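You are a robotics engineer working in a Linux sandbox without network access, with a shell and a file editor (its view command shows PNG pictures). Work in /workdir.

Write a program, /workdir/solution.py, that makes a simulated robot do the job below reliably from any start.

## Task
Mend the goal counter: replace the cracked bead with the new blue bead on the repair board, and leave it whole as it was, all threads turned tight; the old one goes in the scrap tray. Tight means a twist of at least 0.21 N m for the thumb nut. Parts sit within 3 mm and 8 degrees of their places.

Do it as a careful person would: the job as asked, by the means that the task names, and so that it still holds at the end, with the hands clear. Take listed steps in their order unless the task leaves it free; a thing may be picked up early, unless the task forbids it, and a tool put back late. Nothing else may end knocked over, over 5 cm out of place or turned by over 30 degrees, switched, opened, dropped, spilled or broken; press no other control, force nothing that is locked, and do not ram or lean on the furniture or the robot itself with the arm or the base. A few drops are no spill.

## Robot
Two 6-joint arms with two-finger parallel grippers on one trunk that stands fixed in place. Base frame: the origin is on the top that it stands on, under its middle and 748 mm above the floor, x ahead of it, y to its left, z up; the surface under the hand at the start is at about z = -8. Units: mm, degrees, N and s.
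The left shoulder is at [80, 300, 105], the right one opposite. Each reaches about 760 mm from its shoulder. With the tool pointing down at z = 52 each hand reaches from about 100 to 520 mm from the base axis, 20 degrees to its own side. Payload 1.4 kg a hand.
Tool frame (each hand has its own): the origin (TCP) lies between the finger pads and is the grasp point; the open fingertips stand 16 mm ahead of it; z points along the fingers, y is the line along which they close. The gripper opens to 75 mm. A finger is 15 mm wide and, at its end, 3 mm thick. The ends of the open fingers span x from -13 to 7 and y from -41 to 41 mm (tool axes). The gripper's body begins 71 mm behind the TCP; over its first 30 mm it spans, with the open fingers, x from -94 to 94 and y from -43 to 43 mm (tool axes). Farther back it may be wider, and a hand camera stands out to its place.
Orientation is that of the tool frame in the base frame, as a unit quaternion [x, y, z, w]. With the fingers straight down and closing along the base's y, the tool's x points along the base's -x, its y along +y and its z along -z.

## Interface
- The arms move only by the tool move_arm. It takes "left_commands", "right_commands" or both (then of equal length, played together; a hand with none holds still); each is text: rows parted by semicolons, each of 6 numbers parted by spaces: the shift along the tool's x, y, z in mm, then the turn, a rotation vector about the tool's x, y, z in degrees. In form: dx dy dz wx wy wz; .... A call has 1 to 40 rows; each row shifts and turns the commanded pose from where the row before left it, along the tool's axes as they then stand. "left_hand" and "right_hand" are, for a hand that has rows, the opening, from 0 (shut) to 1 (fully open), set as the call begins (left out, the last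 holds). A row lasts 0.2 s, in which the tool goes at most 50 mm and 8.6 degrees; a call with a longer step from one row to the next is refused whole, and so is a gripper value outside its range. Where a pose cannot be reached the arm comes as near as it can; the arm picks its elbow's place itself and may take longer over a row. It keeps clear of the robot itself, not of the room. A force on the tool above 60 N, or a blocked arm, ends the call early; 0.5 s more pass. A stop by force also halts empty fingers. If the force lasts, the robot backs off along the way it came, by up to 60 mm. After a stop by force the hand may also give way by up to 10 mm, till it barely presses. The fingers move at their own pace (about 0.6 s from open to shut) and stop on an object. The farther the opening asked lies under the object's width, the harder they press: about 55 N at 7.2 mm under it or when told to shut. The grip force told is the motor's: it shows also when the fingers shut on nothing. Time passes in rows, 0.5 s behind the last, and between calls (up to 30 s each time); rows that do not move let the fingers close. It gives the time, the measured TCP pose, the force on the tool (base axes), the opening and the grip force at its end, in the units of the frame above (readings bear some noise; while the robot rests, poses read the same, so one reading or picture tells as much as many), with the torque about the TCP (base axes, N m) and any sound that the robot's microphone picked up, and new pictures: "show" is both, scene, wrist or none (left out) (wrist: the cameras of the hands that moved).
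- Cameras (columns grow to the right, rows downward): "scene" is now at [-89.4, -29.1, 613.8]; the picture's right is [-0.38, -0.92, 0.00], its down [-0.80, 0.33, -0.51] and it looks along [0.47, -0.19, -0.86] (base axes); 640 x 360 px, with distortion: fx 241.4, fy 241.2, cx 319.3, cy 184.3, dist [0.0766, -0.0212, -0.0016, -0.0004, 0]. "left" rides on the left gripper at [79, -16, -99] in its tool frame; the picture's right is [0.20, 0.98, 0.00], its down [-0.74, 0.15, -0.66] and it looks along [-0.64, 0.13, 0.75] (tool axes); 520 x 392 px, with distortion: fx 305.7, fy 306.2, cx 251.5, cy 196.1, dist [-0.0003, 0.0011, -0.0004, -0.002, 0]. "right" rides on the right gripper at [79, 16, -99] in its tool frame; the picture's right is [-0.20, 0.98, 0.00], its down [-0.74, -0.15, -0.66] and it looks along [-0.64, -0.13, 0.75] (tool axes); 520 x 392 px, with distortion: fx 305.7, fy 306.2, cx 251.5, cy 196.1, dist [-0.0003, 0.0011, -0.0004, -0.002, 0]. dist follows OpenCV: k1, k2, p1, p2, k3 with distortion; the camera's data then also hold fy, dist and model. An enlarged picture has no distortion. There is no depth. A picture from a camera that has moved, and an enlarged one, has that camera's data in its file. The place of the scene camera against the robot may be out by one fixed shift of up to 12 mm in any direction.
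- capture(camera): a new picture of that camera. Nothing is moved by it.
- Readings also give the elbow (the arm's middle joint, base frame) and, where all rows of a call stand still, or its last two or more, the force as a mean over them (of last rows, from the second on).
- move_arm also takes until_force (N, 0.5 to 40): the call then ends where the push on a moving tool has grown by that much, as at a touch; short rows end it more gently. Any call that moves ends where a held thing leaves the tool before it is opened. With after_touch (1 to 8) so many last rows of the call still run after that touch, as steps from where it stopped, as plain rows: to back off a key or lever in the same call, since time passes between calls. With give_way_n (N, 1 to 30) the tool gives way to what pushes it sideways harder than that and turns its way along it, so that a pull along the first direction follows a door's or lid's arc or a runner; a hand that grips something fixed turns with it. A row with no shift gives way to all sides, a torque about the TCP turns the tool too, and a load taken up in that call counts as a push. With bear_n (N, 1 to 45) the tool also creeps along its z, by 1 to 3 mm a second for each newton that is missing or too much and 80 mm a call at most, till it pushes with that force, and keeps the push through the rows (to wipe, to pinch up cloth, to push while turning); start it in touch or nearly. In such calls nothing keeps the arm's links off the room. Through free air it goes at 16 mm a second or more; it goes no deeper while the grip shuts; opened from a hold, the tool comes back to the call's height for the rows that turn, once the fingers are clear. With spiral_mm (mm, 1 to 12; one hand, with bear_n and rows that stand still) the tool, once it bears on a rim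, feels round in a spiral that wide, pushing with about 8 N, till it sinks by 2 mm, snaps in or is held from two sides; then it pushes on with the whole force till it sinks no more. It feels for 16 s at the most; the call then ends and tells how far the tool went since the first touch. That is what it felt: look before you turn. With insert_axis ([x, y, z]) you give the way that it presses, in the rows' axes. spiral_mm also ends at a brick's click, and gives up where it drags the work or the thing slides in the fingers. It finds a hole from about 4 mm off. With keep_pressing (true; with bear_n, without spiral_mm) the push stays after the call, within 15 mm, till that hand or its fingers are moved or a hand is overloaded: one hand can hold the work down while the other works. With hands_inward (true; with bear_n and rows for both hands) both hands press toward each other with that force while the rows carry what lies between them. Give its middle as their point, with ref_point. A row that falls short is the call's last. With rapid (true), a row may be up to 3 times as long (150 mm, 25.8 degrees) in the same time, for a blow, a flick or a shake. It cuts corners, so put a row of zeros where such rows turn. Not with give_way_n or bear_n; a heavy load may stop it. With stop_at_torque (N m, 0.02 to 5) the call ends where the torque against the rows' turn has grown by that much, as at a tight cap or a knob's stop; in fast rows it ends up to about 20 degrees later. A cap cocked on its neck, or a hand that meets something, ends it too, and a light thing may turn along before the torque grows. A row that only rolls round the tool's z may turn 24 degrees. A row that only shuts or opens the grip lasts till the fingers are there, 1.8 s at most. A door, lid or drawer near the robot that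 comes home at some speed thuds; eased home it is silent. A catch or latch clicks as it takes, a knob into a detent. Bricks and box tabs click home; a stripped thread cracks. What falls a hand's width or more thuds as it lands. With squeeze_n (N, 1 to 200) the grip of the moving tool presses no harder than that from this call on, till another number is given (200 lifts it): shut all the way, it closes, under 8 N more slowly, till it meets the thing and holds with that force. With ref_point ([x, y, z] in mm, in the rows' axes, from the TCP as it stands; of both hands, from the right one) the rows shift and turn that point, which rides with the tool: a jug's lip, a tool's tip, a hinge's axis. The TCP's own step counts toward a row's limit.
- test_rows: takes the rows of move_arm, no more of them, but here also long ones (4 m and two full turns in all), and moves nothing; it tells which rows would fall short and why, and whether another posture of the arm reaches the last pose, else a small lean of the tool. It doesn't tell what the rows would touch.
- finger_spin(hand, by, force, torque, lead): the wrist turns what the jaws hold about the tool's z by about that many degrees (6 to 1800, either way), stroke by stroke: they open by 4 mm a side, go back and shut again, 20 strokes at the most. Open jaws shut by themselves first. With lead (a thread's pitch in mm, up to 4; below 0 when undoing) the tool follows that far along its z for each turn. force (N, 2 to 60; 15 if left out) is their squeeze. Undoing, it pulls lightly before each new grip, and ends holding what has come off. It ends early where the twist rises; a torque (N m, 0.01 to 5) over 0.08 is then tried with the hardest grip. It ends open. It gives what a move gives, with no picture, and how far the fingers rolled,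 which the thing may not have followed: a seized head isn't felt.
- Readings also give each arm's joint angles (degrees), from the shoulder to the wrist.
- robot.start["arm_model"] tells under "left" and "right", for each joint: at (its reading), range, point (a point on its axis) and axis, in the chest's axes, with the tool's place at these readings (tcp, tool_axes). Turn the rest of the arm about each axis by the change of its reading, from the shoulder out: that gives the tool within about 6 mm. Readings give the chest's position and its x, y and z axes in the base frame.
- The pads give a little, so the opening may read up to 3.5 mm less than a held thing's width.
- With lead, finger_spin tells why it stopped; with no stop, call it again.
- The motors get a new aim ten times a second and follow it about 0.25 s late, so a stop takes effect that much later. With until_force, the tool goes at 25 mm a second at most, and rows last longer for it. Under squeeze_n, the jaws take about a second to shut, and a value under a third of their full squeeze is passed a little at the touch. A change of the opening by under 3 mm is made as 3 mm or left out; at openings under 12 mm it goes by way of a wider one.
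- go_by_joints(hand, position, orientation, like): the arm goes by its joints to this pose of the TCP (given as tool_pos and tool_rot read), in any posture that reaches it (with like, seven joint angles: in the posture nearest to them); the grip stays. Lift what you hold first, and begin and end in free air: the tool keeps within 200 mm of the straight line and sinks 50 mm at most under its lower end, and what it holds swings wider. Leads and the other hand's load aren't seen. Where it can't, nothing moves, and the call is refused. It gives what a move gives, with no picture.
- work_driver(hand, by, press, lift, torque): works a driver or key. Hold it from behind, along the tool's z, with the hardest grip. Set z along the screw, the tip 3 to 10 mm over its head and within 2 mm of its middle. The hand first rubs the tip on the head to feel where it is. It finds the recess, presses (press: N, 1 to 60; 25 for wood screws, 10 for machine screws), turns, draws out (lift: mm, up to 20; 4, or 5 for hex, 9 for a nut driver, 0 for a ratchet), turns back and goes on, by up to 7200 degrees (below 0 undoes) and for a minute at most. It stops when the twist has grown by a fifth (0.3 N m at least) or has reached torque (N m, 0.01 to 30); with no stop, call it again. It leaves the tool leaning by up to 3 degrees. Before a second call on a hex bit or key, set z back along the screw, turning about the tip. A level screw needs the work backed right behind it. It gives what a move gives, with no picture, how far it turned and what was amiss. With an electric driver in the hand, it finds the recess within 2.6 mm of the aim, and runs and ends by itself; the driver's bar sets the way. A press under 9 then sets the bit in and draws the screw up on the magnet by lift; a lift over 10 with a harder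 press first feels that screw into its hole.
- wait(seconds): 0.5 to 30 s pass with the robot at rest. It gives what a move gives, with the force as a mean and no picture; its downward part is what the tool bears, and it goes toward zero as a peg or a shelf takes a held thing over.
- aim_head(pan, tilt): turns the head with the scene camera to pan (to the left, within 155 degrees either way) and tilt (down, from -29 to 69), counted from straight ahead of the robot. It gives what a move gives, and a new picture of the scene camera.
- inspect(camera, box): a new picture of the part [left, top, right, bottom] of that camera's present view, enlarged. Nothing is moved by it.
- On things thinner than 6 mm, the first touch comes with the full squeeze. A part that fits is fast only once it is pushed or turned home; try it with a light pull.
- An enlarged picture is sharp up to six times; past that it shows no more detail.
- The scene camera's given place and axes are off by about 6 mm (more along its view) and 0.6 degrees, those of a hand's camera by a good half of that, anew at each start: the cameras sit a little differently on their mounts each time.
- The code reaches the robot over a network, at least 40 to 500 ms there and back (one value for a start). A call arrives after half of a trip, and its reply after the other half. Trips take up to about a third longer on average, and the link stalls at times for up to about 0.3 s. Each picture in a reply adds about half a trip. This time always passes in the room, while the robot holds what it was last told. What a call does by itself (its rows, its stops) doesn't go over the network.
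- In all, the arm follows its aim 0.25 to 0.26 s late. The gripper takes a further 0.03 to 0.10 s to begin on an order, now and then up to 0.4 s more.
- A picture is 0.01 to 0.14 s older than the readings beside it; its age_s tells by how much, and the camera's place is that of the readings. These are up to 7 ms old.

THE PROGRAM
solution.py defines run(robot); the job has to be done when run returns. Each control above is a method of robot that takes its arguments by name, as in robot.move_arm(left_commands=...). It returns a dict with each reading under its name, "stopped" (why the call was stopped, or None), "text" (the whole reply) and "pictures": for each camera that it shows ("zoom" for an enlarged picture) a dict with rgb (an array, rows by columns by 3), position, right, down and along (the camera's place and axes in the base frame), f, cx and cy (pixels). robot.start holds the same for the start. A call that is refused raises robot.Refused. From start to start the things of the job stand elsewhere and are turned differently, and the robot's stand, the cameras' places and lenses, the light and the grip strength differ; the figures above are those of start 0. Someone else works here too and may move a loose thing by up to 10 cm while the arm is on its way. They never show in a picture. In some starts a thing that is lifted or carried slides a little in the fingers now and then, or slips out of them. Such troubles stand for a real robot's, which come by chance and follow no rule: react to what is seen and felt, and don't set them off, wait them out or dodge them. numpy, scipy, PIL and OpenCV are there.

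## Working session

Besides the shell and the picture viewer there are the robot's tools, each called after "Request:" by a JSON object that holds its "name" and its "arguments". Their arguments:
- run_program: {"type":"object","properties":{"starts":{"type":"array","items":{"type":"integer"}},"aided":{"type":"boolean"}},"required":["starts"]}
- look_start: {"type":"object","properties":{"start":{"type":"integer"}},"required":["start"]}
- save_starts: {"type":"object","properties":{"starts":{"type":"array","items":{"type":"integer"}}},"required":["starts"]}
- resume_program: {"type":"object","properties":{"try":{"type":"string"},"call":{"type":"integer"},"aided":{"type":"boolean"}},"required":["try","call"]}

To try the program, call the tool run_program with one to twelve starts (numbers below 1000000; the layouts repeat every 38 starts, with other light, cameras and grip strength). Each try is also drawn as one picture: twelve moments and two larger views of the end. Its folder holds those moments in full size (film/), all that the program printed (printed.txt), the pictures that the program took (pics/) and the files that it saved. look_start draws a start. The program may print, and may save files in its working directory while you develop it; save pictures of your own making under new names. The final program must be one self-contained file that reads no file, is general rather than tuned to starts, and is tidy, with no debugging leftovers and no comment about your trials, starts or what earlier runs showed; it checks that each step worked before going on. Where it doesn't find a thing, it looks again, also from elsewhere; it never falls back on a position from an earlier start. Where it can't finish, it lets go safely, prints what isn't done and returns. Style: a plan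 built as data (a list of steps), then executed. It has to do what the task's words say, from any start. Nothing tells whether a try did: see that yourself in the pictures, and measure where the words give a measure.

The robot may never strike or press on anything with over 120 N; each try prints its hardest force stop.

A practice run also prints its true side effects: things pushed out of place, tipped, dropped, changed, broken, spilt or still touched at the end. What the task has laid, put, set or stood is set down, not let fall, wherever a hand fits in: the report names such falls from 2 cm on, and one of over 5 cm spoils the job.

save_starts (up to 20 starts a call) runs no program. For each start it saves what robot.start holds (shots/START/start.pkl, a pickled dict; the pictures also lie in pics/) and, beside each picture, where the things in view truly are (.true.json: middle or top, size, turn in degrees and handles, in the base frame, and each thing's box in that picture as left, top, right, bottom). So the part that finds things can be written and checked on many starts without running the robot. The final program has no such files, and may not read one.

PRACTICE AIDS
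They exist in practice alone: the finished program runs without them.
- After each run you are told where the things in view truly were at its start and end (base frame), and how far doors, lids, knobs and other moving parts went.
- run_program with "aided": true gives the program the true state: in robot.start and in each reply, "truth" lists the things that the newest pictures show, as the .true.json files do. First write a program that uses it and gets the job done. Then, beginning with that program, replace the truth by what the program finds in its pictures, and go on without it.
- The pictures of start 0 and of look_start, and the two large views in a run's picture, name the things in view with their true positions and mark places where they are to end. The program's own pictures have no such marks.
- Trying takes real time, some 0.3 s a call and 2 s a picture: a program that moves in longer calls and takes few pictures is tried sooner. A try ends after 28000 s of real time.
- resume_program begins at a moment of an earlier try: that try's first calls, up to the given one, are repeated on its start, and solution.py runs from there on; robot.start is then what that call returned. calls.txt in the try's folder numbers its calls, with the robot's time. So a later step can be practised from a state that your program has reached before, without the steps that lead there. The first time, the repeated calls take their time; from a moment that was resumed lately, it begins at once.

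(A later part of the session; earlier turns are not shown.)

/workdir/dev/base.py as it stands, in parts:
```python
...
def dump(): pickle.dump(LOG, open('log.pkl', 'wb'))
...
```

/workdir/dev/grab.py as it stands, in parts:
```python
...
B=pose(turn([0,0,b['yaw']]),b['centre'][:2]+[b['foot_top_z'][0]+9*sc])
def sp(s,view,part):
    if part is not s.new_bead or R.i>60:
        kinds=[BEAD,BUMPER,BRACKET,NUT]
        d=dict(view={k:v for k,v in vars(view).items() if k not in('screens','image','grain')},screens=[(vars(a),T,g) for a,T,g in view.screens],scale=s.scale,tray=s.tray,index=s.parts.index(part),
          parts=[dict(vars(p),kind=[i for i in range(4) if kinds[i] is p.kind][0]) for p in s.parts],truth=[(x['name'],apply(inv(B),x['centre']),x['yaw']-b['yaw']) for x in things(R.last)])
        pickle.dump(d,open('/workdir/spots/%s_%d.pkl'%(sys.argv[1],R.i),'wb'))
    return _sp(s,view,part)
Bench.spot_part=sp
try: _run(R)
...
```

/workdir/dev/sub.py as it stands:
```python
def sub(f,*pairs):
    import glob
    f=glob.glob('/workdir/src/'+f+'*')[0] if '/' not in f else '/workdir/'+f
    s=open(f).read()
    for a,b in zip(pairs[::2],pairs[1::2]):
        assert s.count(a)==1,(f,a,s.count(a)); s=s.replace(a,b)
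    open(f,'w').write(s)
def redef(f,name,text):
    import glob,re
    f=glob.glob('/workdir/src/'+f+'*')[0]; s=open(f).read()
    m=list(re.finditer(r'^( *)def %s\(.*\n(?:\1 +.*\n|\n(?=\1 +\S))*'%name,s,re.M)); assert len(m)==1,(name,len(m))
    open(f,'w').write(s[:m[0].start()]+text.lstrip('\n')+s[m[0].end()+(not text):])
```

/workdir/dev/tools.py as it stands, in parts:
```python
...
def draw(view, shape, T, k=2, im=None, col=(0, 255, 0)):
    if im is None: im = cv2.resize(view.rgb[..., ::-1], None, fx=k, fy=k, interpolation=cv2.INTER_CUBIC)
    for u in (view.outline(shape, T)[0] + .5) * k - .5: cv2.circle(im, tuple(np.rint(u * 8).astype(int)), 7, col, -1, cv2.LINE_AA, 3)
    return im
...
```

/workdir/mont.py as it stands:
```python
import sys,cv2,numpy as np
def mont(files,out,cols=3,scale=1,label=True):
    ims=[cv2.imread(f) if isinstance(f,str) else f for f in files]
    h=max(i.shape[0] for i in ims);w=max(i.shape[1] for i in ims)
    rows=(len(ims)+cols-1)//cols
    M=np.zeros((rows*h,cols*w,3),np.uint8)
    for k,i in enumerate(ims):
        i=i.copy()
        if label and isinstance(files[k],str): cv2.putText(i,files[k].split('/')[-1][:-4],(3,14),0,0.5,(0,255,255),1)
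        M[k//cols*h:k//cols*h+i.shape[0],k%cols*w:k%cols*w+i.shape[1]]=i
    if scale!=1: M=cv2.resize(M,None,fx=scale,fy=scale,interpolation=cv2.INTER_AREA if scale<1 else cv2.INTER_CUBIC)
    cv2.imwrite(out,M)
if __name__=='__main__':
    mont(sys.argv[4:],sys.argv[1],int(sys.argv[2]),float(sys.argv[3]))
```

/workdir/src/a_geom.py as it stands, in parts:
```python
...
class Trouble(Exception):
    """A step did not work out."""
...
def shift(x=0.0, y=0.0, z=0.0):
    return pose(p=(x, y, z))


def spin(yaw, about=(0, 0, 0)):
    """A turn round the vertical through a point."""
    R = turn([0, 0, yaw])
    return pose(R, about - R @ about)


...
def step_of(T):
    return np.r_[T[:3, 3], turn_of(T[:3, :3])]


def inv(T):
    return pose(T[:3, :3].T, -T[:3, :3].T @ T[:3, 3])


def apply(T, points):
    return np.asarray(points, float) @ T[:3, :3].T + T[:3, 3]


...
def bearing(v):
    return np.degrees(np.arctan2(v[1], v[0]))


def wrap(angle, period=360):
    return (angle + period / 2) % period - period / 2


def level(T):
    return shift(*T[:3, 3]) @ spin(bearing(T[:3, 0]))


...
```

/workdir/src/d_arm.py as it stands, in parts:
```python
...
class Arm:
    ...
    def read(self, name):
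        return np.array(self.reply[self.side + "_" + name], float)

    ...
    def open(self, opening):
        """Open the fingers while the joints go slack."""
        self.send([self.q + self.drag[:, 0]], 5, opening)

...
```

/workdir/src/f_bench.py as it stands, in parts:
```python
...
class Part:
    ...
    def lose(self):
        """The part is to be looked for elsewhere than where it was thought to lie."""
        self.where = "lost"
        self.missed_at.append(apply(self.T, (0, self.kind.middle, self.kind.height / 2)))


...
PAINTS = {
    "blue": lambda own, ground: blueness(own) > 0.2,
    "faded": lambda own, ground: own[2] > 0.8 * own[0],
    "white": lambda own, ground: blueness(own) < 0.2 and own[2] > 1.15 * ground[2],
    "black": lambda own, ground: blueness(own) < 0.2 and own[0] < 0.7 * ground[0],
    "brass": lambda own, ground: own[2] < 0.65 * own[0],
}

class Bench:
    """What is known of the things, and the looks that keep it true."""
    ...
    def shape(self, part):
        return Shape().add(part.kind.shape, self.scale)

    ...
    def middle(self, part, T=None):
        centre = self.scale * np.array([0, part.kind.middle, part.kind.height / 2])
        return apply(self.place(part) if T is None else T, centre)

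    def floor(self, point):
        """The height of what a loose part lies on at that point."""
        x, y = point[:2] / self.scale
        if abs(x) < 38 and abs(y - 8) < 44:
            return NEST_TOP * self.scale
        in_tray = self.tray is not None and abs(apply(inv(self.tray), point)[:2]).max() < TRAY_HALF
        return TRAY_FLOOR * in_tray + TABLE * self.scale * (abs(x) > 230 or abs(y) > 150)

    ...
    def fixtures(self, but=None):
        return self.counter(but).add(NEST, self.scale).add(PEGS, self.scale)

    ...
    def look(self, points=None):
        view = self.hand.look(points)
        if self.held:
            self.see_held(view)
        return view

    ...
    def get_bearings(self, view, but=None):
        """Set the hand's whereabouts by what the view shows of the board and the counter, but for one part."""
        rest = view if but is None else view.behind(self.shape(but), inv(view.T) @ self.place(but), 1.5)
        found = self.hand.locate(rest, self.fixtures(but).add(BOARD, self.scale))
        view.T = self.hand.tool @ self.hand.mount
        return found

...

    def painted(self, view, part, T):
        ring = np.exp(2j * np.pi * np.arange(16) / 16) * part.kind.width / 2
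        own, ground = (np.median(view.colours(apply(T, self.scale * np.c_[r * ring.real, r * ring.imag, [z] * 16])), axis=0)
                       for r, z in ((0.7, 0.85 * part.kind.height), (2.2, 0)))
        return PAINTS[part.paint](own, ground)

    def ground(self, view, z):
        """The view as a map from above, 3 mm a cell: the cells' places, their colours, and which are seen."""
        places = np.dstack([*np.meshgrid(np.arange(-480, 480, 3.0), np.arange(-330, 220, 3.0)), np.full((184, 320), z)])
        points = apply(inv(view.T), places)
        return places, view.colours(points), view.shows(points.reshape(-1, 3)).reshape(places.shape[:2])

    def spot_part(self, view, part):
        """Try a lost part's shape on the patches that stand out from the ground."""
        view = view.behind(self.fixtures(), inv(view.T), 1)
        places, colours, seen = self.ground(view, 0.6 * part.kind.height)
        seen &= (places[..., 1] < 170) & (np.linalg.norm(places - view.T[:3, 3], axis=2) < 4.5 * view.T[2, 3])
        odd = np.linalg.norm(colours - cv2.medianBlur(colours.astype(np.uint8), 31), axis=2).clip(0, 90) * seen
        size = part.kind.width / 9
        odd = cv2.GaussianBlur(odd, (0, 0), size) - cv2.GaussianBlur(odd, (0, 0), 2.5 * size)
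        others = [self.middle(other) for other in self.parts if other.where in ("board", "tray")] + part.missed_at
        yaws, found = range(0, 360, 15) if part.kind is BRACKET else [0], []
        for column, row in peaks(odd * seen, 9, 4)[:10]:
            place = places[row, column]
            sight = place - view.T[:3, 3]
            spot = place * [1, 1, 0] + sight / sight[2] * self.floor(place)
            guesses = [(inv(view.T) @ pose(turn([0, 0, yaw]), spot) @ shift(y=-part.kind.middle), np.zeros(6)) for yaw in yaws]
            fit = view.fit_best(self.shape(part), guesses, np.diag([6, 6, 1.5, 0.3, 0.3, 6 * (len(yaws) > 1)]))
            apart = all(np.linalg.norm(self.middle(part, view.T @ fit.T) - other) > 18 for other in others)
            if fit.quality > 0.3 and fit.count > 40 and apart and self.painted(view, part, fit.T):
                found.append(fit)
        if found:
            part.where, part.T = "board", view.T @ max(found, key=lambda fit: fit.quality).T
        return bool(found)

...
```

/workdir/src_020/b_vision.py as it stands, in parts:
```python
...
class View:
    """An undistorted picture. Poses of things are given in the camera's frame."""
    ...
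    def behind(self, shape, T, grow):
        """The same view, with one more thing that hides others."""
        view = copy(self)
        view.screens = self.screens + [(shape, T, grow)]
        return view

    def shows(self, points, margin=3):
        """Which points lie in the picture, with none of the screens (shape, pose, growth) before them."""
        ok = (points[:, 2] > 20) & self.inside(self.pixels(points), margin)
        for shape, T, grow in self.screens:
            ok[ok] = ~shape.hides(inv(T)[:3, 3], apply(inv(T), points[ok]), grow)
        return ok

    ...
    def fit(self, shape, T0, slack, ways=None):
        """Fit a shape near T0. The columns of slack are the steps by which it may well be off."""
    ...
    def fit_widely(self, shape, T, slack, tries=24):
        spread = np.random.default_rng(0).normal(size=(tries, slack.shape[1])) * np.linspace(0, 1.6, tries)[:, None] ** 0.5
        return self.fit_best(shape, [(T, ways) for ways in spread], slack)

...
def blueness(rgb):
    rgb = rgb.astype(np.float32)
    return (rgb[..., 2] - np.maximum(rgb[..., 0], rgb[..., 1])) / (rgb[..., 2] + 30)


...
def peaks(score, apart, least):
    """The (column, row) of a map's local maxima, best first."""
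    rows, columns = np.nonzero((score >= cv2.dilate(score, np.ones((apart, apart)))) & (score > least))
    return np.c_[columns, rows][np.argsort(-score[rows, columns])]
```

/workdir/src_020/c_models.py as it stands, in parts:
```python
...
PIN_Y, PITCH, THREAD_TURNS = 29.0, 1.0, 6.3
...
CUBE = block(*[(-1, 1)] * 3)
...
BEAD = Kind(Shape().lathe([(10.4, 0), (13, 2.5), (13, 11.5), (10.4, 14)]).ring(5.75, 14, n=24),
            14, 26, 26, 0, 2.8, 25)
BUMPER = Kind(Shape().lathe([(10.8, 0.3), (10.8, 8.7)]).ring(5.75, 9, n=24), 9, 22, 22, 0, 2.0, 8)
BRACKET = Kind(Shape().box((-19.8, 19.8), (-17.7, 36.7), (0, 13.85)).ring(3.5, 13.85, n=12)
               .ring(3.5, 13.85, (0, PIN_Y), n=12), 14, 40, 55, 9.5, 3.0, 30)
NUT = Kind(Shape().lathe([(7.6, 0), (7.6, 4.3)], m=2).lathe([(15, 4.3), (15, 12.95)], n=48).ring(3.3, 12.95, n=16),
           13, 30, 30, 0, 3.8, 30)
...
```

```bash
cd /workdir && sed -i "s/for x in things(R.last)\])/for x in things(R.last) if 'centre' in x])/" dev/grab.py && time (for r in 019_start0 019_start12 019_start7 019_start9 020_start16 020_start19 020_start20 023_start18 023_start25; do echo $r; done | xargs -P 2 -I{} sh -c 'python3 dev/grab.py {} 2>&1 | tail -2'); ls spots
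```

```text
                                                                                                                                           ~^^^^^^^
KeyError: 'yaw'
Trying to take off the end bracket: the hand can't get at the end bracket.
Not done: take off the end bracket; take off the bumper; take off the white bead; take off the blue bead; put the cracked bead in the scrap tray; put on the new bead; put on the blue bead; put on the white bead; put on the bumper; put on the end bracket; run the thumb nut down; tighten the thumb nut; look the counter over; take the hand away.
                                                                                                                                           ~^^^^^^^
KeyError: 'yaw'
                                                                                                                                           ~^^^^^^^
KeyError: 'yaw'
                                                                                                                                           ~^^^^^^^
KeyError: 'yaw'
While letting go: there is no place to set the bumper down
Not done: take off the bumper; take off the white bead; take off the blue bead; put the cracked bead in the scrap tray; put on the new bead; put on the blue bead; put on the white bead; put on the bumper; put on the end bracket; run the thumb nut down; tighten the thumb nut; look the counter over; take the hand away.
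                                                                                                                                           ~^^^^^^^
KeyError: 'yaw'
                                                                                                                                           ~^^^^^^^
KeyError: 'yaw'
                                                                                                                                           ~^^^^^^^
KeyError: 'yaw'
019_start0_110.pkl
019_start0_111.pkl
019_start0_112.pkl
019_start0_115.pkl
019_start0_116.pkl
019_start0_117.pkl
020_start16_80.pkl
real	2m21.335s
user	4m30.204s
sys	0m3.604s
```

```bash
cd /workdir && sed -i "s/x\['yaw'\]-b\['yaw'\])/x.get('yaw',0)-b['yaw'])/" dev/grab.py && time (for r in 019_start12 019_start7 019_start9 020_start19 020_start20 023_start18 023_start25; do echo $r; done | xargs -P 2 -I{} sh -c 'python3 dev/grab.py {} 2>&1 | tail -1 | cut -c1-100'); ls spots
```

```text
The counter is mended.
Not done: put on the bumper; put on the end bracket; run the thumb nut down; tighten the thumb nut; 
The counter is mended.
The counter is mended.
The counter is mended.
The counter is mended.
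Not done: put on the end bracket; run the thumb nut down; tighten the thumb nut; look the counter ov
019_start0_110.pkl
019_start0_111.pkl
019_start0_112.pkl
019_start0_115.pkl
019_start0_116.pkl
019_start0_117.pkl
019_start12_220.pkl
019_start7_221.pkl
019_start9_138.pkl
019_start9_139.pkl
020_start16_80.pkl
020_start19_216.pkl
020_start20_101.pkl
023_start18_280.pkl
023_start25_353.pkl
real	2m25.076s
user	4m36.581s
sys	0m3.232s
```

```bash
cd /workdir && cat > dev/t_spot.py <<'EOF'
import sys,glob,os,pickle
for f in sorted(glob.glob('/workdir/src/*.py'))+['/workdir/dev/tools.py']: exec(compile(open(f).read(),f,'exec'))
def mk(cls,d): o=cls.__new__(cls); o.__dict__.update(d); return o
def load(f):
    d=pickle.load(open(f,'rb')); v=d['view']
    view=View(dict(f=v['f'][0],fy=v['f'][1],cx=v['c'][0]+.5,cy=v['c'][1]+.5,right=v['T'][:3,0],down=v['T'][:3,1],along=v['T'][:3,2],position=v['T'][:3,3],rgb=v['rgb']))
    view.screens=[(mk(Shape,a),T,g) for a,T,g in d['screens']]
    class H: scale=d['scale']
    be=mk(Bench,dict(hand=H,tray=d['tray'],parts=[mk(Part,dict(dict(missed_at=[]),**dict(p,kind=[BEAD,BUMPER,BRACKET,NUT][p['kind']]))) for p in d['parts']]))
    return be,view,be.parts[d['index']],d['truth']
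if __name__=='__main__':
  ims=[]
  for f in sorted(glob.glob('/workdir/spots/*%s*.pkl'%(sys.argv[1] if len(sys.argv)>1 else ''))):
    be,view,part,truth=load(f); was=part.T; t=time.time(); r=be.spot_part(view,part)
    key=part.name.split()[-1]
    print(os.path.basename(f),part.name,r,(be.middle(part).round(),round(bearing(part.T[:3,0]))) if r else '','true',[(c.round().tolist(),round(wrap(y))) for n,c,y in truth if key in n and c[2]<35 and np.hypot(*c[:2])>10],'%.1fs'%(time.time()-t))
    im=draw(view,be.shape(part),inv(view.T)@part.T,1) if r else view.rgb[...,::-1].copy(); ims.append('/tmp/s%d.png'%len(ims)); cv2.imwrite(ims[-1],im)
  os.system('python3 /workdir/mont.py /tmp/m.png 4 0.7 '+' '.join(ims))
EOF
python3 dev/t_spot.py
```

```text
019_start0_110.pkl end bracket False  true [] 1.4s
019_start0_111.pkl end bracket False  true [] 1.8s
019_start0_112.pkl end bracket False  true [] 1.6s
019_start0_115.pkl end bracket False  true [] 1.8s
019_start0_116.pkl end bracket False  true [([-65.0, -8.0, 6.0], 18)] 1.8s
019_start0_117.pkl end bracket True (array([-65.00,  -8.00,   7.00]), 18) true [([-65.0, -8.0, 6.0], 18)] 1.8s
019_start12_220.pkl blue bead True (array([-125.00,  108.00,    8.00]), 0) true [([-125.0, 109.0, 7.0], 47), ([189.0, 78.0, 7.0], -9), ([162.0, -19.0, 11.0], -30)] 0.2s
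019_start7_221.pkl blue bead True (array([-222.00,    2.00,    8.00]), 0) true [([-221.0, 2.0, 7.0], 3), ([132.0, -95.0, 7.0], -63), ([56.0, -101.0, 11.0], -57)] 0.2s
019_start9_138.pkl white bead False  true [([-115.0, 21.0, 7.0], 18), ([167.0, 70.0, 7.0], 23)] 0.2s
019_start9_139.pkl white bead True (array([ 166.00,   71.00,    7.00]), 0) true [([-115.0, 21.0, 7.0], 18), ([167.0, 70.0, 7.0], 23)] 0.3s
020_start16_80.pkl thumb nut True (array([-114.00,   27.00,    7.00]), 0) true [([-114.0, 26.0, 7.0], 95)] 0.3s
020_start19_216.pkl white bead True (array([-99.00, -22.00,   7.00]), 0) true [([-98.0, -22.0, 6.0], 69), ([138.0, -18.0, 10.0], 8)] 0.3s
020_start20_101.pkl thumb nut True (array([ 88.00,  26.00,   7.00]), 0) true [([88.0, 27.0, 7.0], -73)] 0.2s
023_start18_280.pkl white bead True (array([-121.00,   85.00,    8.00]), 0) true [([-120.0, 84.0, 7.0], -23), ([-9.0, -126.0, 11.0], -63)] 0.2s
023_start25_353.pkl end bracket False  true [([48.0, 106.0, 7.0], -18)] 1.2s
```

View /tmp/m.png

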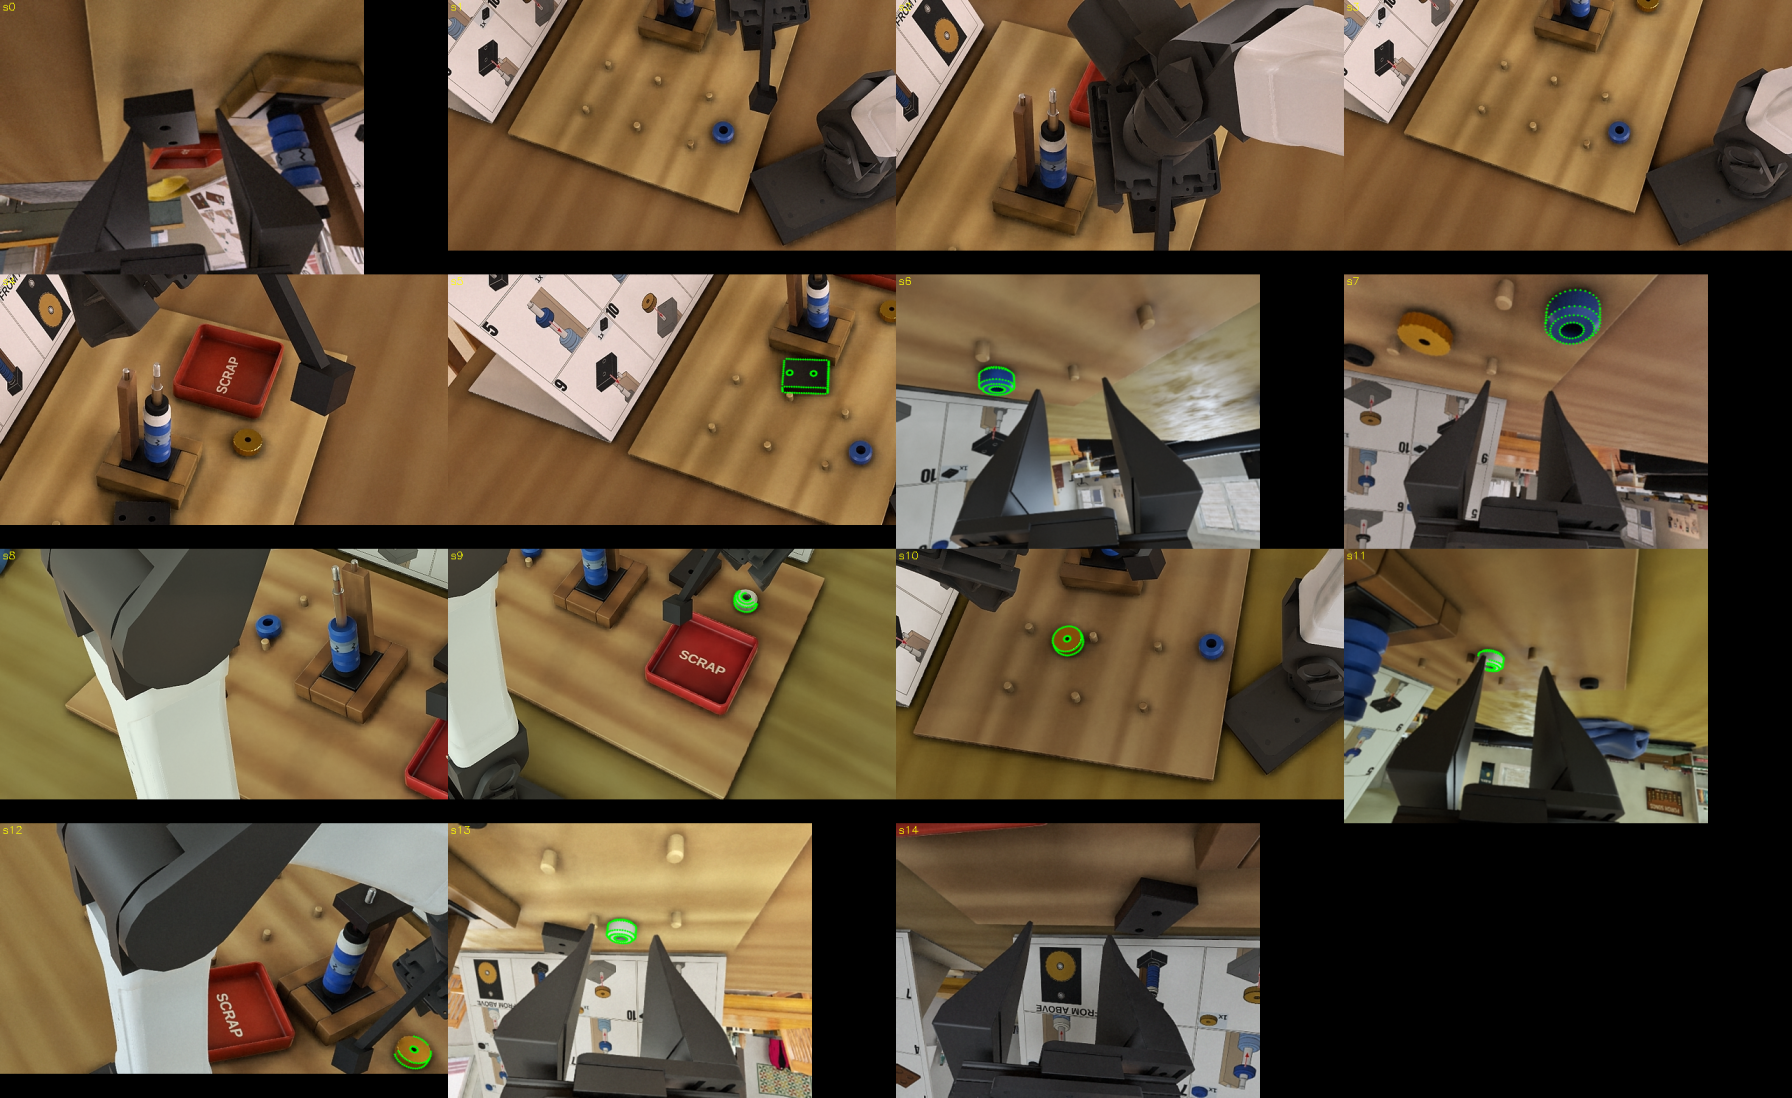

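```bash
cd /workdir && cat > /tmp/t.py <<'EOF'
__name__='x'; exec(open('/workdir/dev/t_spot.py').read())
be,view,part,truth=load('/workdir/spots/023_start25_353.pkl')
view = view.behind(be.fixtures(), inv(view.T), 1)
places, colours, seen = be.ground(view, 0.6 * part.kind.height)
seen &= (places[..., 1] < 170) & (np.linalg.norm(places - view.T[:3, 3], axis=2) < 4.5 * view.T[2, 3])
g=cv2.medianBlur(colours.astype(np.uint8), 31)
odd = np.linalg.norm(colours - g, axis=2).clip(0, 90) * seen
size = part.kind.width / 9
o2 = cv2.GaussianBlur(odd, (0, 0), size) - cv2.GaussianBlur(odd, (0, 0), 2.5 * size)
for c,r in peaks(o2*seen,9,4)[:10]: print(places[r,c],o2[r,c])
sl=np.s_[100:184,140:230]
im=np.hstack([colours[sl],g[sl],np.dstack([odd[sl]*2.5]*3),np.dstack([o2[sl].clip(0)*8]*3)])[::-1,:,::-1]
cv2.imwrite('/tmp/m.png',cv2.resize(im,None,fx=4,fy=4,interpolation=0))
T=inv(view.T)@shift(48,106)@spin(-18)@shift(y=-9)
f=view.fit(be.shape(part),T,np.diag([6, 6, 1.5, 0.3, 0.3, 6])); print(f.quality,f.count,step_of(view.T@f.T),be.painted(view,part,f.T))
EOF
python3 /tmp/t.py
```

```text
[ 129.00  156.00    8.40] 27.973355893723713
[  3.00  93.00   8.40] 27.635639176986686
[ 60.00  45.00   8.40] 26.37354243457284
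[-24.00 156.00   8.40] 26.035915009782336
[  36.00  153.00    8.40] 22.95062778941604
[ 318.00  156.00    8.40] 21.78362302219234
[ 45.00  78.00   8.40] 18.945887011193996
[ 186.00   36.00    8.40] 17.248199994851852
[ 192.00   84.00    8.40] 7.098823243743432
0.6090173764825169 135 [ 45.43  97.28   0.72   0.12  -0.12 -17.72] True[ WARN:0@0.275] global loadsave.cpp:1063 imwrite_ Unsupported depth image for selected encoder is fallbacked to CV_8U.
```

View /tmp/m.png

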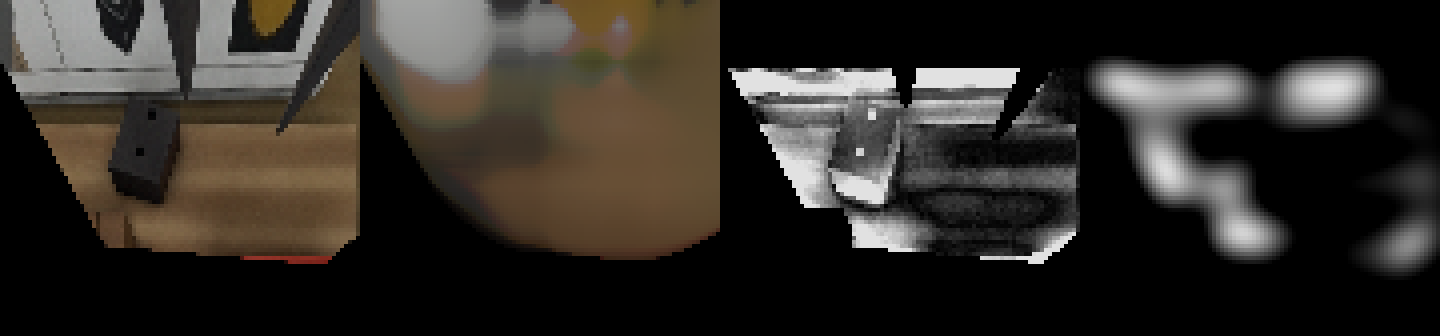

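```bash
cd /workdir && cat > /tmp/e.py <<'EOF'
exec(open('dev/sub.py').read())
sub('f','''    "faded": lambda own, ground: own[2] > 0.8 * own[0],
    "white": lambda own, ground: blueness(own) < 0.2 and own[2] > 1.15 * ground[2],
    "black": lambda own, ground: blueness(own) < 0.2 and own[0] < 0.7 * ground[0],
    "brass": lambda own, ground: own[2] < 0.65 * own[0],
''','''    "faded": lambda own, ground: own[..., 2] > 0.8 * own[..., 0],
    "white": lambda own, ground: (blueness(own) < 0.2) & (own[..., 2] > 1.15 * ground[..., 2]),
    "black": lambda own, ground: (blueness(own) < 0.2) & (own[..., 0] < 0.7 * ground[..., 0]),
    "brass": lambda own, ground: own[..., 2] < 0.65 * own[..., 0],
''','''        odd = np.linalg.norm(colours - cv2.medianBlur(colours.astype(np.uint8), 31), axis=2).clip(0, 90) * seen
''','''        if not seen.any():
            return False
        colours[~seen] = np.median(colours[seen], axis=0)
        ground = cv2.medianBlur(colours.astype(np.uint8), 41)
        odd = np.linalg.norm(colours - ground, axis=2).clip(0, 60) * (seen & PAINTS[part.paint](colours, ground))
''')
EOF
python3 /tmp/e.py; python3 dev/t_spot.py
```

```text
019_start0_110.pkl end bracket False  true [] 1.4s
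019_start0_111.pkl end bracket False  true [] 1.9s
019_start0_112.pkl end bracket False  true [] 0.9s
019_start0_115.pkl end bracket False  true [] 2.0s
019_start0_116.pkl end bracket False  true [([-65.0, -8.0, 6.0], 18)] 1.7s
019_start0_117.pkl end bracket True (array([-65.00,  -8.00,   7.00]), 18) true [([-65.0, -8.0, 6.0], 18)] 1.9s
019_start12_220.pkl blue bead True (array([-125.00,  109.00,    8.00]), 0) true [([-125.0, 109.0, 7.0], 47), ([189.0, 78.0, 7.0], -9), ([162.0, -19.0, 11.0], -30)] 0.1s
019_start7_221.pkl blue bead True (array([-222.00,    2.00,    8.00]), 0) true [([-221.0, 2.0, 7.0], 3), ([132.0, -95.0, 7.0], -63), ([56.0, -101.0, 11.0], -57)] 0.1s
019_start9_138.pkl white bead False  true [([-115.0, 21.0, 7.0], 18), ([167.0, 70.0, 7.0], 23)] 0.2s
019_start9_139.pkl white bead True (array([ 166.00,   71.00,    7.00]), 0) true [([-115.0, 21.0, 7.0], 18), ([167.0, 70.0, 7.0], 23)] 0.3s
020_start16_80.pkl thumb nut True (array([-114.00,   27.00,    7.00]), 0) true [([-114.0, 26.0, 7.0], 95)] 0.4s
020_start19_216.pkl white bead True (array([-99.00, -22.00,   7.00]), 0) true [([-98.0, -22.0, 6.0], 69), ([138.0, -18.0, 10.0], 8)] 0.3s
020_start20_101.pkl thumb nut True (array([ 88.00,  26.00,   7.00]), 0) true [([88.0, 27.0, 7.0], -73)] 0.3s
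023_start18_280.pkl white bead True (array([-121.00,   86.00,    7.00]), 0) true [([-120.0, 84.0, 7.0], -23), ([-9.0, -126.0, 11.0], -63)] 0.2s
023_start25_353.pkl end bracket True (array([  48.00,  106.00,    7.00]), -18) true [([48.0, 106.0, 7.0], -18)] 0.6s
```

```bash
cd /workdir && python3 - <<'EOF'
s=open('dev/grab.py').read()
s=s.replace('''def sp(s,view,part):
    if part is not s.new_bead or R.i>60:''','''def sp(s,view,part,go=True):
    if True:''').replace("    return _sp(s,view,part)\n","    return go and _sp(s,view,part)\n_sl=Bench.see_lying; _lk=Bench.look; V=[0]\ndef lk(s,*a): V[0]=_lk(s,*a); return V[0]\ndef sl(s,part,k): _sl(s,part,k); sp(s,V[0],part,False)\nBench.look=lk; Bench.see_lying=sl\n").replace('/workdir/spots','/workdir/spots2')
open('dev/grab2.py','w').write(s)
EOF
time (ls -d runs/023* | xargs -n1 basename | xargs -P 2 -I{} sh -c 'python3 dev/grab2.py {} 2>&1 | tail -1 | cut -c1-60'); ls spots2 | wc -l
```

```text
Not done: put on the new bead; put on the blue bead; put on 
The counter is mended.
Not done: put on the new bead; put on the blue bead; put on 
The counter is mended.
Not done: take off the thumb nut; take off the end bracket; 
Not done: put on the end bracket; run the thumb nut down; ti
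The counter is mended.
The counter is mended.
The counter is mended.
The counter is mended.
The counter is mended.
Not done: put on the new bead; put on the blue bead; put on 
167
real	4m49.771s
user	9m17.163s
sys	0m7.373s
```

```bash
cd /workdir && cat > dev/t_spot2.py <<'EOF'
__name__='x'; exec(open('/workdir/dev/t_spot.py').read())
import collections; N=collections.Counter(); ims=[]
for f in sorted(glob.glob('/workdir/spots2/*.pkl'))[int(sys.argv[1])::2]:
    be,view,main,truth=load(f)
    for part in be.parts:
        if part.where not in('board','tray') and part is not main: continue
        T,w=part.T,part.where; m=be.middle(part) if T is not None else None
        vis=m is not None and view.behind(be.fixtures(),inv(view.T),1).shows(apply(inv(view.T),m+10*CUBE*[1,1,.5])).all()
        part.where='lost'; r=be.spot_part(view,part)
        key=part.name.split()[-1]; tr=[c for n,c,y in truth if key in n and c[2]<35]+([m] if m is not None else [])
        res='miss' if not r else 'ok' if (np.hypot(*(be.middle(part)-m)[:2])<12 if m is not None else any(np.hypot(*(be.middle(part)-c)[:2])<12 for c in tr)) else 'WRONG'
        if res=='ok' and part.kind is BRACKET and abs(wrap(bearing(part.T[:3,0])-bearing(T[:3,0])))>10: res='YAW'
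        N[part.name,'vis' if vis else 'hid',res]+=1
        if res in('WRONG','YAW') or res=='miss' and vis and part is main:
            print(os.path.basename(f),part.name,res,be.middle(part,part.T).round(),m)
            cv2.imwrite('/tmp/w_%s_%s.png'%(os.path.basename(f)[9:-4],key),draw(view,be.shape(part),inv(view.T)@part.T,1))
        part.T,part.where=T,w
for k in sorted(N): print(*k,N[k],end='; ')
print()
EOF
rm -f /tmp/w_*; time (python3 dev/t_spot2.py 0 > /tmp/a0 & python3 dev/t_spot2.py 1 > /tmp/a1; wait); cat /tmp/a0 /tmp/a1
```

```text
023_start0_284.pkl end bracket WRONG [-22.00 -95.00   8.00] [ -7.80 -94.85   7.17]
023_start0_296.pkl end bracket WRONG [ -43.00 -113.00    5.00] [ -7.80 -94.85   7.18]
023_start18_155.pkl bumper WRONG [-67.00  97.00   6.00] [-79.71 -38.03   4.58]
023_start18_280.pkl cracked bead WRONG [-120.00   86.00    7.00] [ -10.39 -126.30   11.48]
023_start18_280.pkl white bead WRONG [-121.00   86.00    7.00] [-138.58   33.62    7.59]
023_start21_261.pkl end bracket WRONG [164.00 -28.00   7.00] [178.24  -9.12   8.03]
023_start25_353.pkl end bracket WRONG [  48.00  106.00    7.00] [ 103.11   86.11    8.07]
blue bead hid miss 17; blue bead vis miss 8; blue bead vis ok 14; bumper hid miss 30; bumper hid ok 1; bumper vis WRONG 1; bumper vis miss 7; bumper vis ok 19; cracked bead hid WRONG 1; cracked bead hid miss 28; cracked bead vis miss 8; cracked bead vis ok 10; end bracket hid WRONG 1; end bracket hid miss 38; end bracket hid ok 2; end bracket vis WRONG 3; end bracket vis miss 6; end bracket vis ok 16; new bead hid miss 37; new bead hid ok 10; new bead vis ok 18; thumb nut hid miss 44; thumb nut hid ok 5; thumb nut vis miss 4; thumb nut vis ok 23; white bead hid miss 23; white bead hid ok 2; white bead vis WRONG 1; white bead vis miss 1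; white bead vis ok 20; 
023_start0_302.pkl end bracket WRONG [ -40.00 -112.00    5.00] [ -7.79 -94.85   7.18]
023_start0_314.pkl end bracket WRONG [ -42.00 -113.00    6.00] [ -7.79 -94.85   7.18]
023_start18_136.pkl end bracket YAW [-43.00 118.00   7.00] [-47.95 109.13   7.24]
023_start18_173.pkl end bracket YAW [-50.00 107.00   8.00] [-47.94 109.15   7.26]
023_start18_232.pkl end bracket WRONG [ -29.00 -126.00   12.00] [-47.93 109.16   7.27]
023_start18_353.pkl thumb nut miss [ 91.00 -58.00   6.00] [ 90.94 -58.25   6.16]
023_start21_280.pkl end bracket WRONG [  59.00  137.00    7.00] [178.24  -9.13   8.03]
023_start24_103.pkl thumb nut miss [ 50.00 -91.00   6.00] [ 49.72 -91.20   5.60]
023_start26_300.pkl end bracket WRONG [-48.00  13.00   7.00] [  40.32 -108.03    6.78]
023_start29_383.pkl end bracket YAW [ 162.00  114.00    7.00] [ 160.63  103.53    7.74]
023_start30_273.pkl end bracket WRONG [ 20.00 174.00  -1.00] [ 99.40  88.62   7.81]
023_start30_277.pkl end bracket WRONG [ 20.00 174.00  -1.00] [ 99.40  88.62   7.81]
023_start30_281.pkl end bracket WRONG [-187.00 -274.00   -2.00] [ 99.40  88.62   7.81]
023_start30_288.pkl cracked bead WRONG [-133.00   40.00    7.00] [150.92 -27.37  11.91]
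023_start30_288.pkl end bracket WRONG [ 19.00 174.00  -1.00] [ 99.40  88.62   7.81]
023_start30_288.pkl new bead WRONG [-133.00   40.00    7.00] [  1.31   0.14  12.82]
blue bead hid miss 18; blue bead vis miss 8; blue bead vis ok 11; bumper hid miss 32; bumper hid ok 3; bumper vis miss 7; bumper vis ok 15; cracked bead hid WRONG 1; cracked bead hid miss 33; cracked bead vis miss 9; cracked bead vis ok 7; end bracket hid WRONG 6; end bracket hid YAW 1; end bracket hid miss 34; end bracket hid ok 1; end bracket vis WRONG 3; end bracket vis YAW 2; end bracket vis miss 9; end bracket vis ok 12; new bead hid WRONG 1; new bead hid miss 33; new bead hid ok 8; new bead vis ok 20; thumb nut hid miss 47; thumb nut hid ok 2; thumb nut vis miss 8; thumb nut vis ok 20; white bead hid miss 24; white bead hid ok 4; white bead vis miss 1; white bead vis ok 20; 
real	3m8.149s
user	6m7.196s
sys	0m4.401s
```

```bash
cd /workdir && python3 mont.py /tmp/m.png 5 0.7 $(ls /tmp/w_* | grep -v -e 30_277 -e 0_302 -e 25_353) 
```

```text
(no output)
```

View /tmp/m.png

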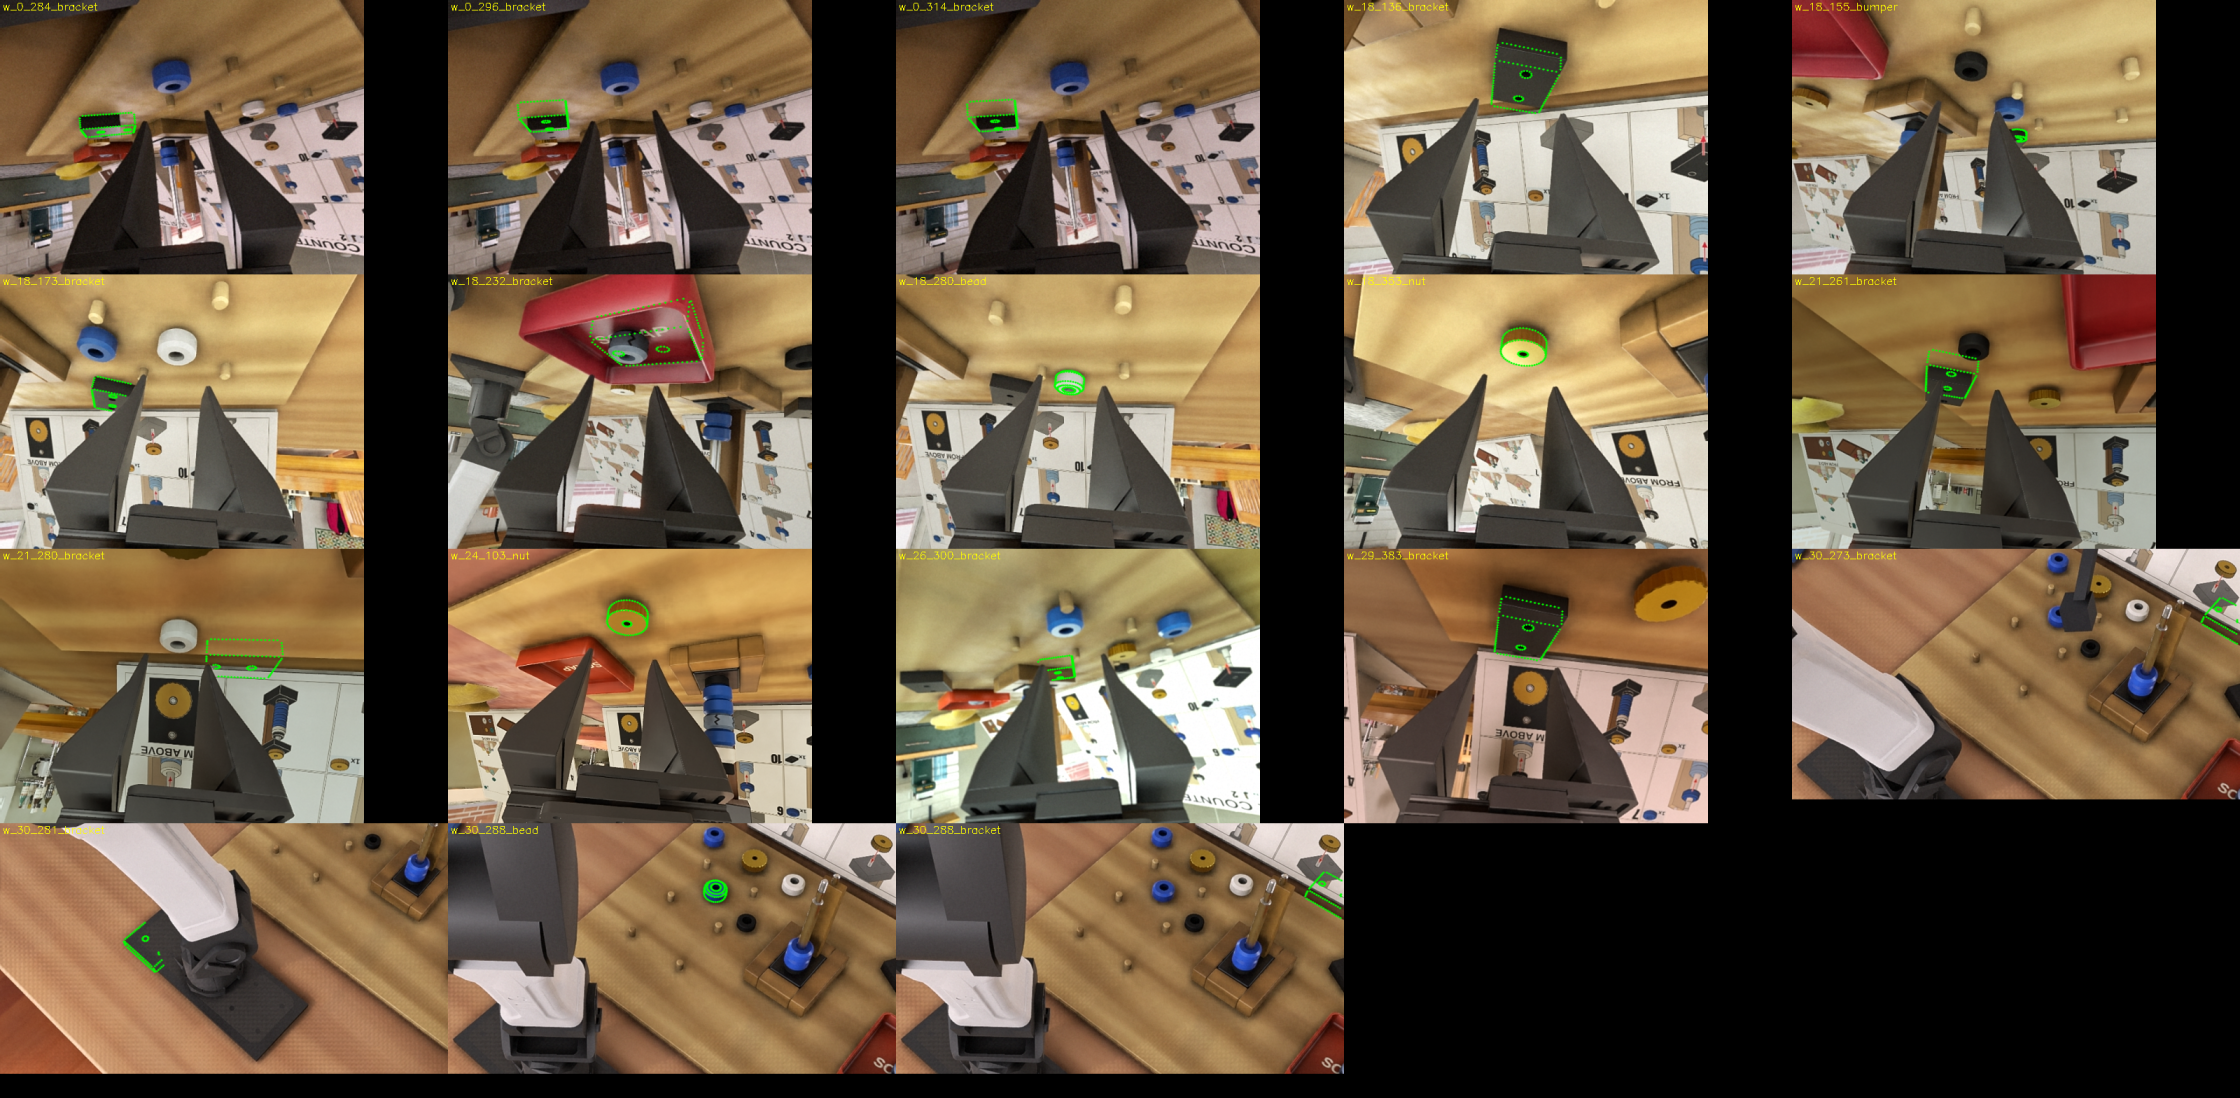

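```bash
cd /workdir && cat > /tmp/e.py <<'EOF'
exec(open('dev/sub.py').read())
redef('f','see_lying','''
    def fit_lying(self, view, part, T, slack):
        """Fit a loose part near T. The bracket's holes or its outline also fit the wrong way round, so try both."""
        shape, T = self.shape(part), shift(z=self.floor(self.middle(part, T)) - T[2, 3]) @ level(T)
        ways = np.diag([slack, slack, 1.0, 0.3, 0.3, 3 if part.kind is BRACKET else 0])
        fits = [view.fit_widely(shape, inv(view.T) @ T, ways, 8)]
        if part.kind is BRACKET:
            fits += [view.fit(shape, fits[0].T @ spin(180, (0, self.scale * y, 0)), ways, np.zeros(6))
                     for y in (BRACKET.middle, PIN_Y / 2)]
        return max(fits, key=lambda fit: fit.quality + 0.02 * (fit is fits[0]))

    def see_lying(self, part, slack):
        """Measure anew where a loose part lies, within a few times slack of where it was."""
        view = self.look()
        self.get_bearings(view)
        view = view.behind(self.fixtures(), inv(view.T), 1)
        fit = self.fit_lying(view, part, part.T, slack)
        if fit.quality < 0.2 or self.painted(view, part, fit.T) < 0.5:
            part.lose()
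            self.spot_part(view, part)
            raise Trouble("the %s is not where it was" % part.name)
        part.T, part.missed_at = view.T @ fit.T, []
''')
redef('f','painted','''
    def painted(self, view, part, T):
        """The share of a part's top that has its colour."""
        kind, angles = part.kind, np.arange(16) * np.pi / 8
        oval = np.c_[kind.width / 2 * np.cos(angles), kind.length / 2 * np.sin(angles), 0 * angles]
        own, ground = (view.colours(apply(T, self.scale * (size * oval + [0, kind.middle, z])))
                       for size, z in ((0.75, 0.85 * kind.height), (2.0, 0)))
        return PAINTS[part.paint](own, np.median(ground, axis=0)).mean()
''')
sub('f','''            apart = all(np.linalg.norm(self.middle(part, view.T @ fit.T) - other) > 18 for other in others)
            if fit.quality > 0.3 and fit.count > 40 and apart and self.painted(view, part, fit.T):
''','''            if fit.quality > 0.2:
                fit = self.fit_lying(view, part, view.T @ fit.T, 4)
            apart = all(np.linalg.norm(self.middle(part, view.T @ fit.T) - other) > 18 for other in others)
            if fit.quality > 0.3 and fit.count > 40 and apart and self.painted(view, part, fit.T) > 0.6:
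''','peaks(odd * seen, 9, 4)[:10]','peaks(odd * seen, 9, 2)[:8 if part.kind is BRACKET else 24]')
sub('dev/t_spot2.py',"        N[part.name","""        if r:
            v=view.behind(be.fixtures(),inv(view.T),1); ft=v.fit(be.shape(part),inv(v.T)@part.T,np.eye(6)*.01,np.zeros(6))
            Q.append((os.path.basename(f),part.name,res,ft.quality,ft.count,be.painted(v,part,ft.T),part is main,v.size[0]==640))
        N[part.name""","import collections;","Q=[]; import collections;","print()","print(); pickle.dump(Q,open('/tmp/q%s.pkl'%sys.argv[1],'wb'))")
EOF
python3 /tmp/e.py; rm -f /tmp/w_*; time (python3 dev/t_spot2.py 0 > /tmp/a0 & python3 dev/t_spot2.py 1 > /tmp/a1; wait); cat /tmp/a0 /tmp/a1 | grep -v WRONG | grep -v YAW; cat > /tmp/q.py <<'EOF'
import pickle,numpy as np
Q=pickle.load(open('/tmp/q0.pkl','rb'))+pickle.load(open('/tmp/q1.pkl','rb'))
for q in Q:
    if q[2]!='ok': print(*q[:3],'q%.2f n%d p%.2f'%q[3:6],q[6:])
for n in sorted({q[1] for q in Q}):
    a=np.array([q[3:6] for q in Q if q[1]==n and q[2]=='ok']); print(n,len(a),np.percentile(a,[0,10,50],axis=0).round(2).T.tolist())
EOF
python3 /tmp/q.py
```

```text
023_start30_367.pkl bumper miss [-79.00  27.00   5.00] [-78.50  27.35   4.66]
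023_start18_353.pkl thumb nut miss [ 91.00 -58.00   6.00] [ 90.94 -58.25   6.16]
023_start29_253.pkl blue bead miss [-51.00 -80.00   7.00] [-50.68 -79.91   7.10]
023_start0_296.pkl end bracket WRONG q0.35 n135 p1.00 (False, np.False_)
023_start18_155.pkl bumper WRONG q0.38 n50 p1.00 (True, np.False_)
023_start18_280.pkl cracked bead WRONG q0.46 n124 p1.00 (False, np.False_)
023_start18_280.pkl white bead WRONG q0.46 n124 p1.00 (True, np.False_)
023_start18_304.pkl end bracket WRONG q0.35 n77 p1.00 (False, np.False_)
023_start21_261.pkl end bracket WRONG q0.32 n105 p1.00 (False, np.False_)
023_start25_353.pkl end bracket WRONG q0.61 n135 p1.00 (True, np.False_)
023_start0_302.pkl end bracket WRONG q0.32 n135 p1.00 (False, np.False_)
023_start0_314.pkl end bracket WRONG q0.32 n135 p1.00 (False, np.False_)
023_start18_232.pkl end bracket WRONG q0.35 n135 p0.62 (False, np.False_)
023_start21_280.pkl end bracket WRONG q0.32 n101 p0.62 (False, np.False_)
023_start30_281.pkl end bracket WRONG q0.37 n84 p1.00 (False, np.True_)
023_start30_288.pkl cracked bead WRONG q0.51 n125 p1.00 (False, np.True_)
023_start30_288.pkl new bead WRONG q0.51 n125 p1.00 (True, np.True_)
blue bead 28 [[0.31, 0.33, 0.45], [91.0, 122.0, 123.0], [0.69, 0.79, 1.0]]
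bumper 40 [[0.31, 0.33, 0.36], [42.0, 80.1, 89.0], [0.94, 1.0, 1.0]]
cracked bead 17 [[0.37, 0.38, 0.42], [123.0, 123.6, 125.0], [1.0, 1.0, 1.0]]
end bracket 37 [[0.41, 0.53, 0.63], [76.0, 112.0, 114.0], [0.69, 0.82, 1.0]]
new bead 55 [[0.34, 0.37, 0.47], [64.0, 116.6, 124.0], [0.62, 0.88, 0.94]]
thumb nut 54 [[0.32, 0.41, 0.46], [65.0, 82.3, 98.0], [0.62, 0.83, 1.0]]
white bead 44 [[0.32, 0.4, 0.48], [43.0, 116.1, 123.0], [0.69, 1.0, 1.0]]
real	3m48.375s
user	7m24.629s
sys	0m4.701s
```

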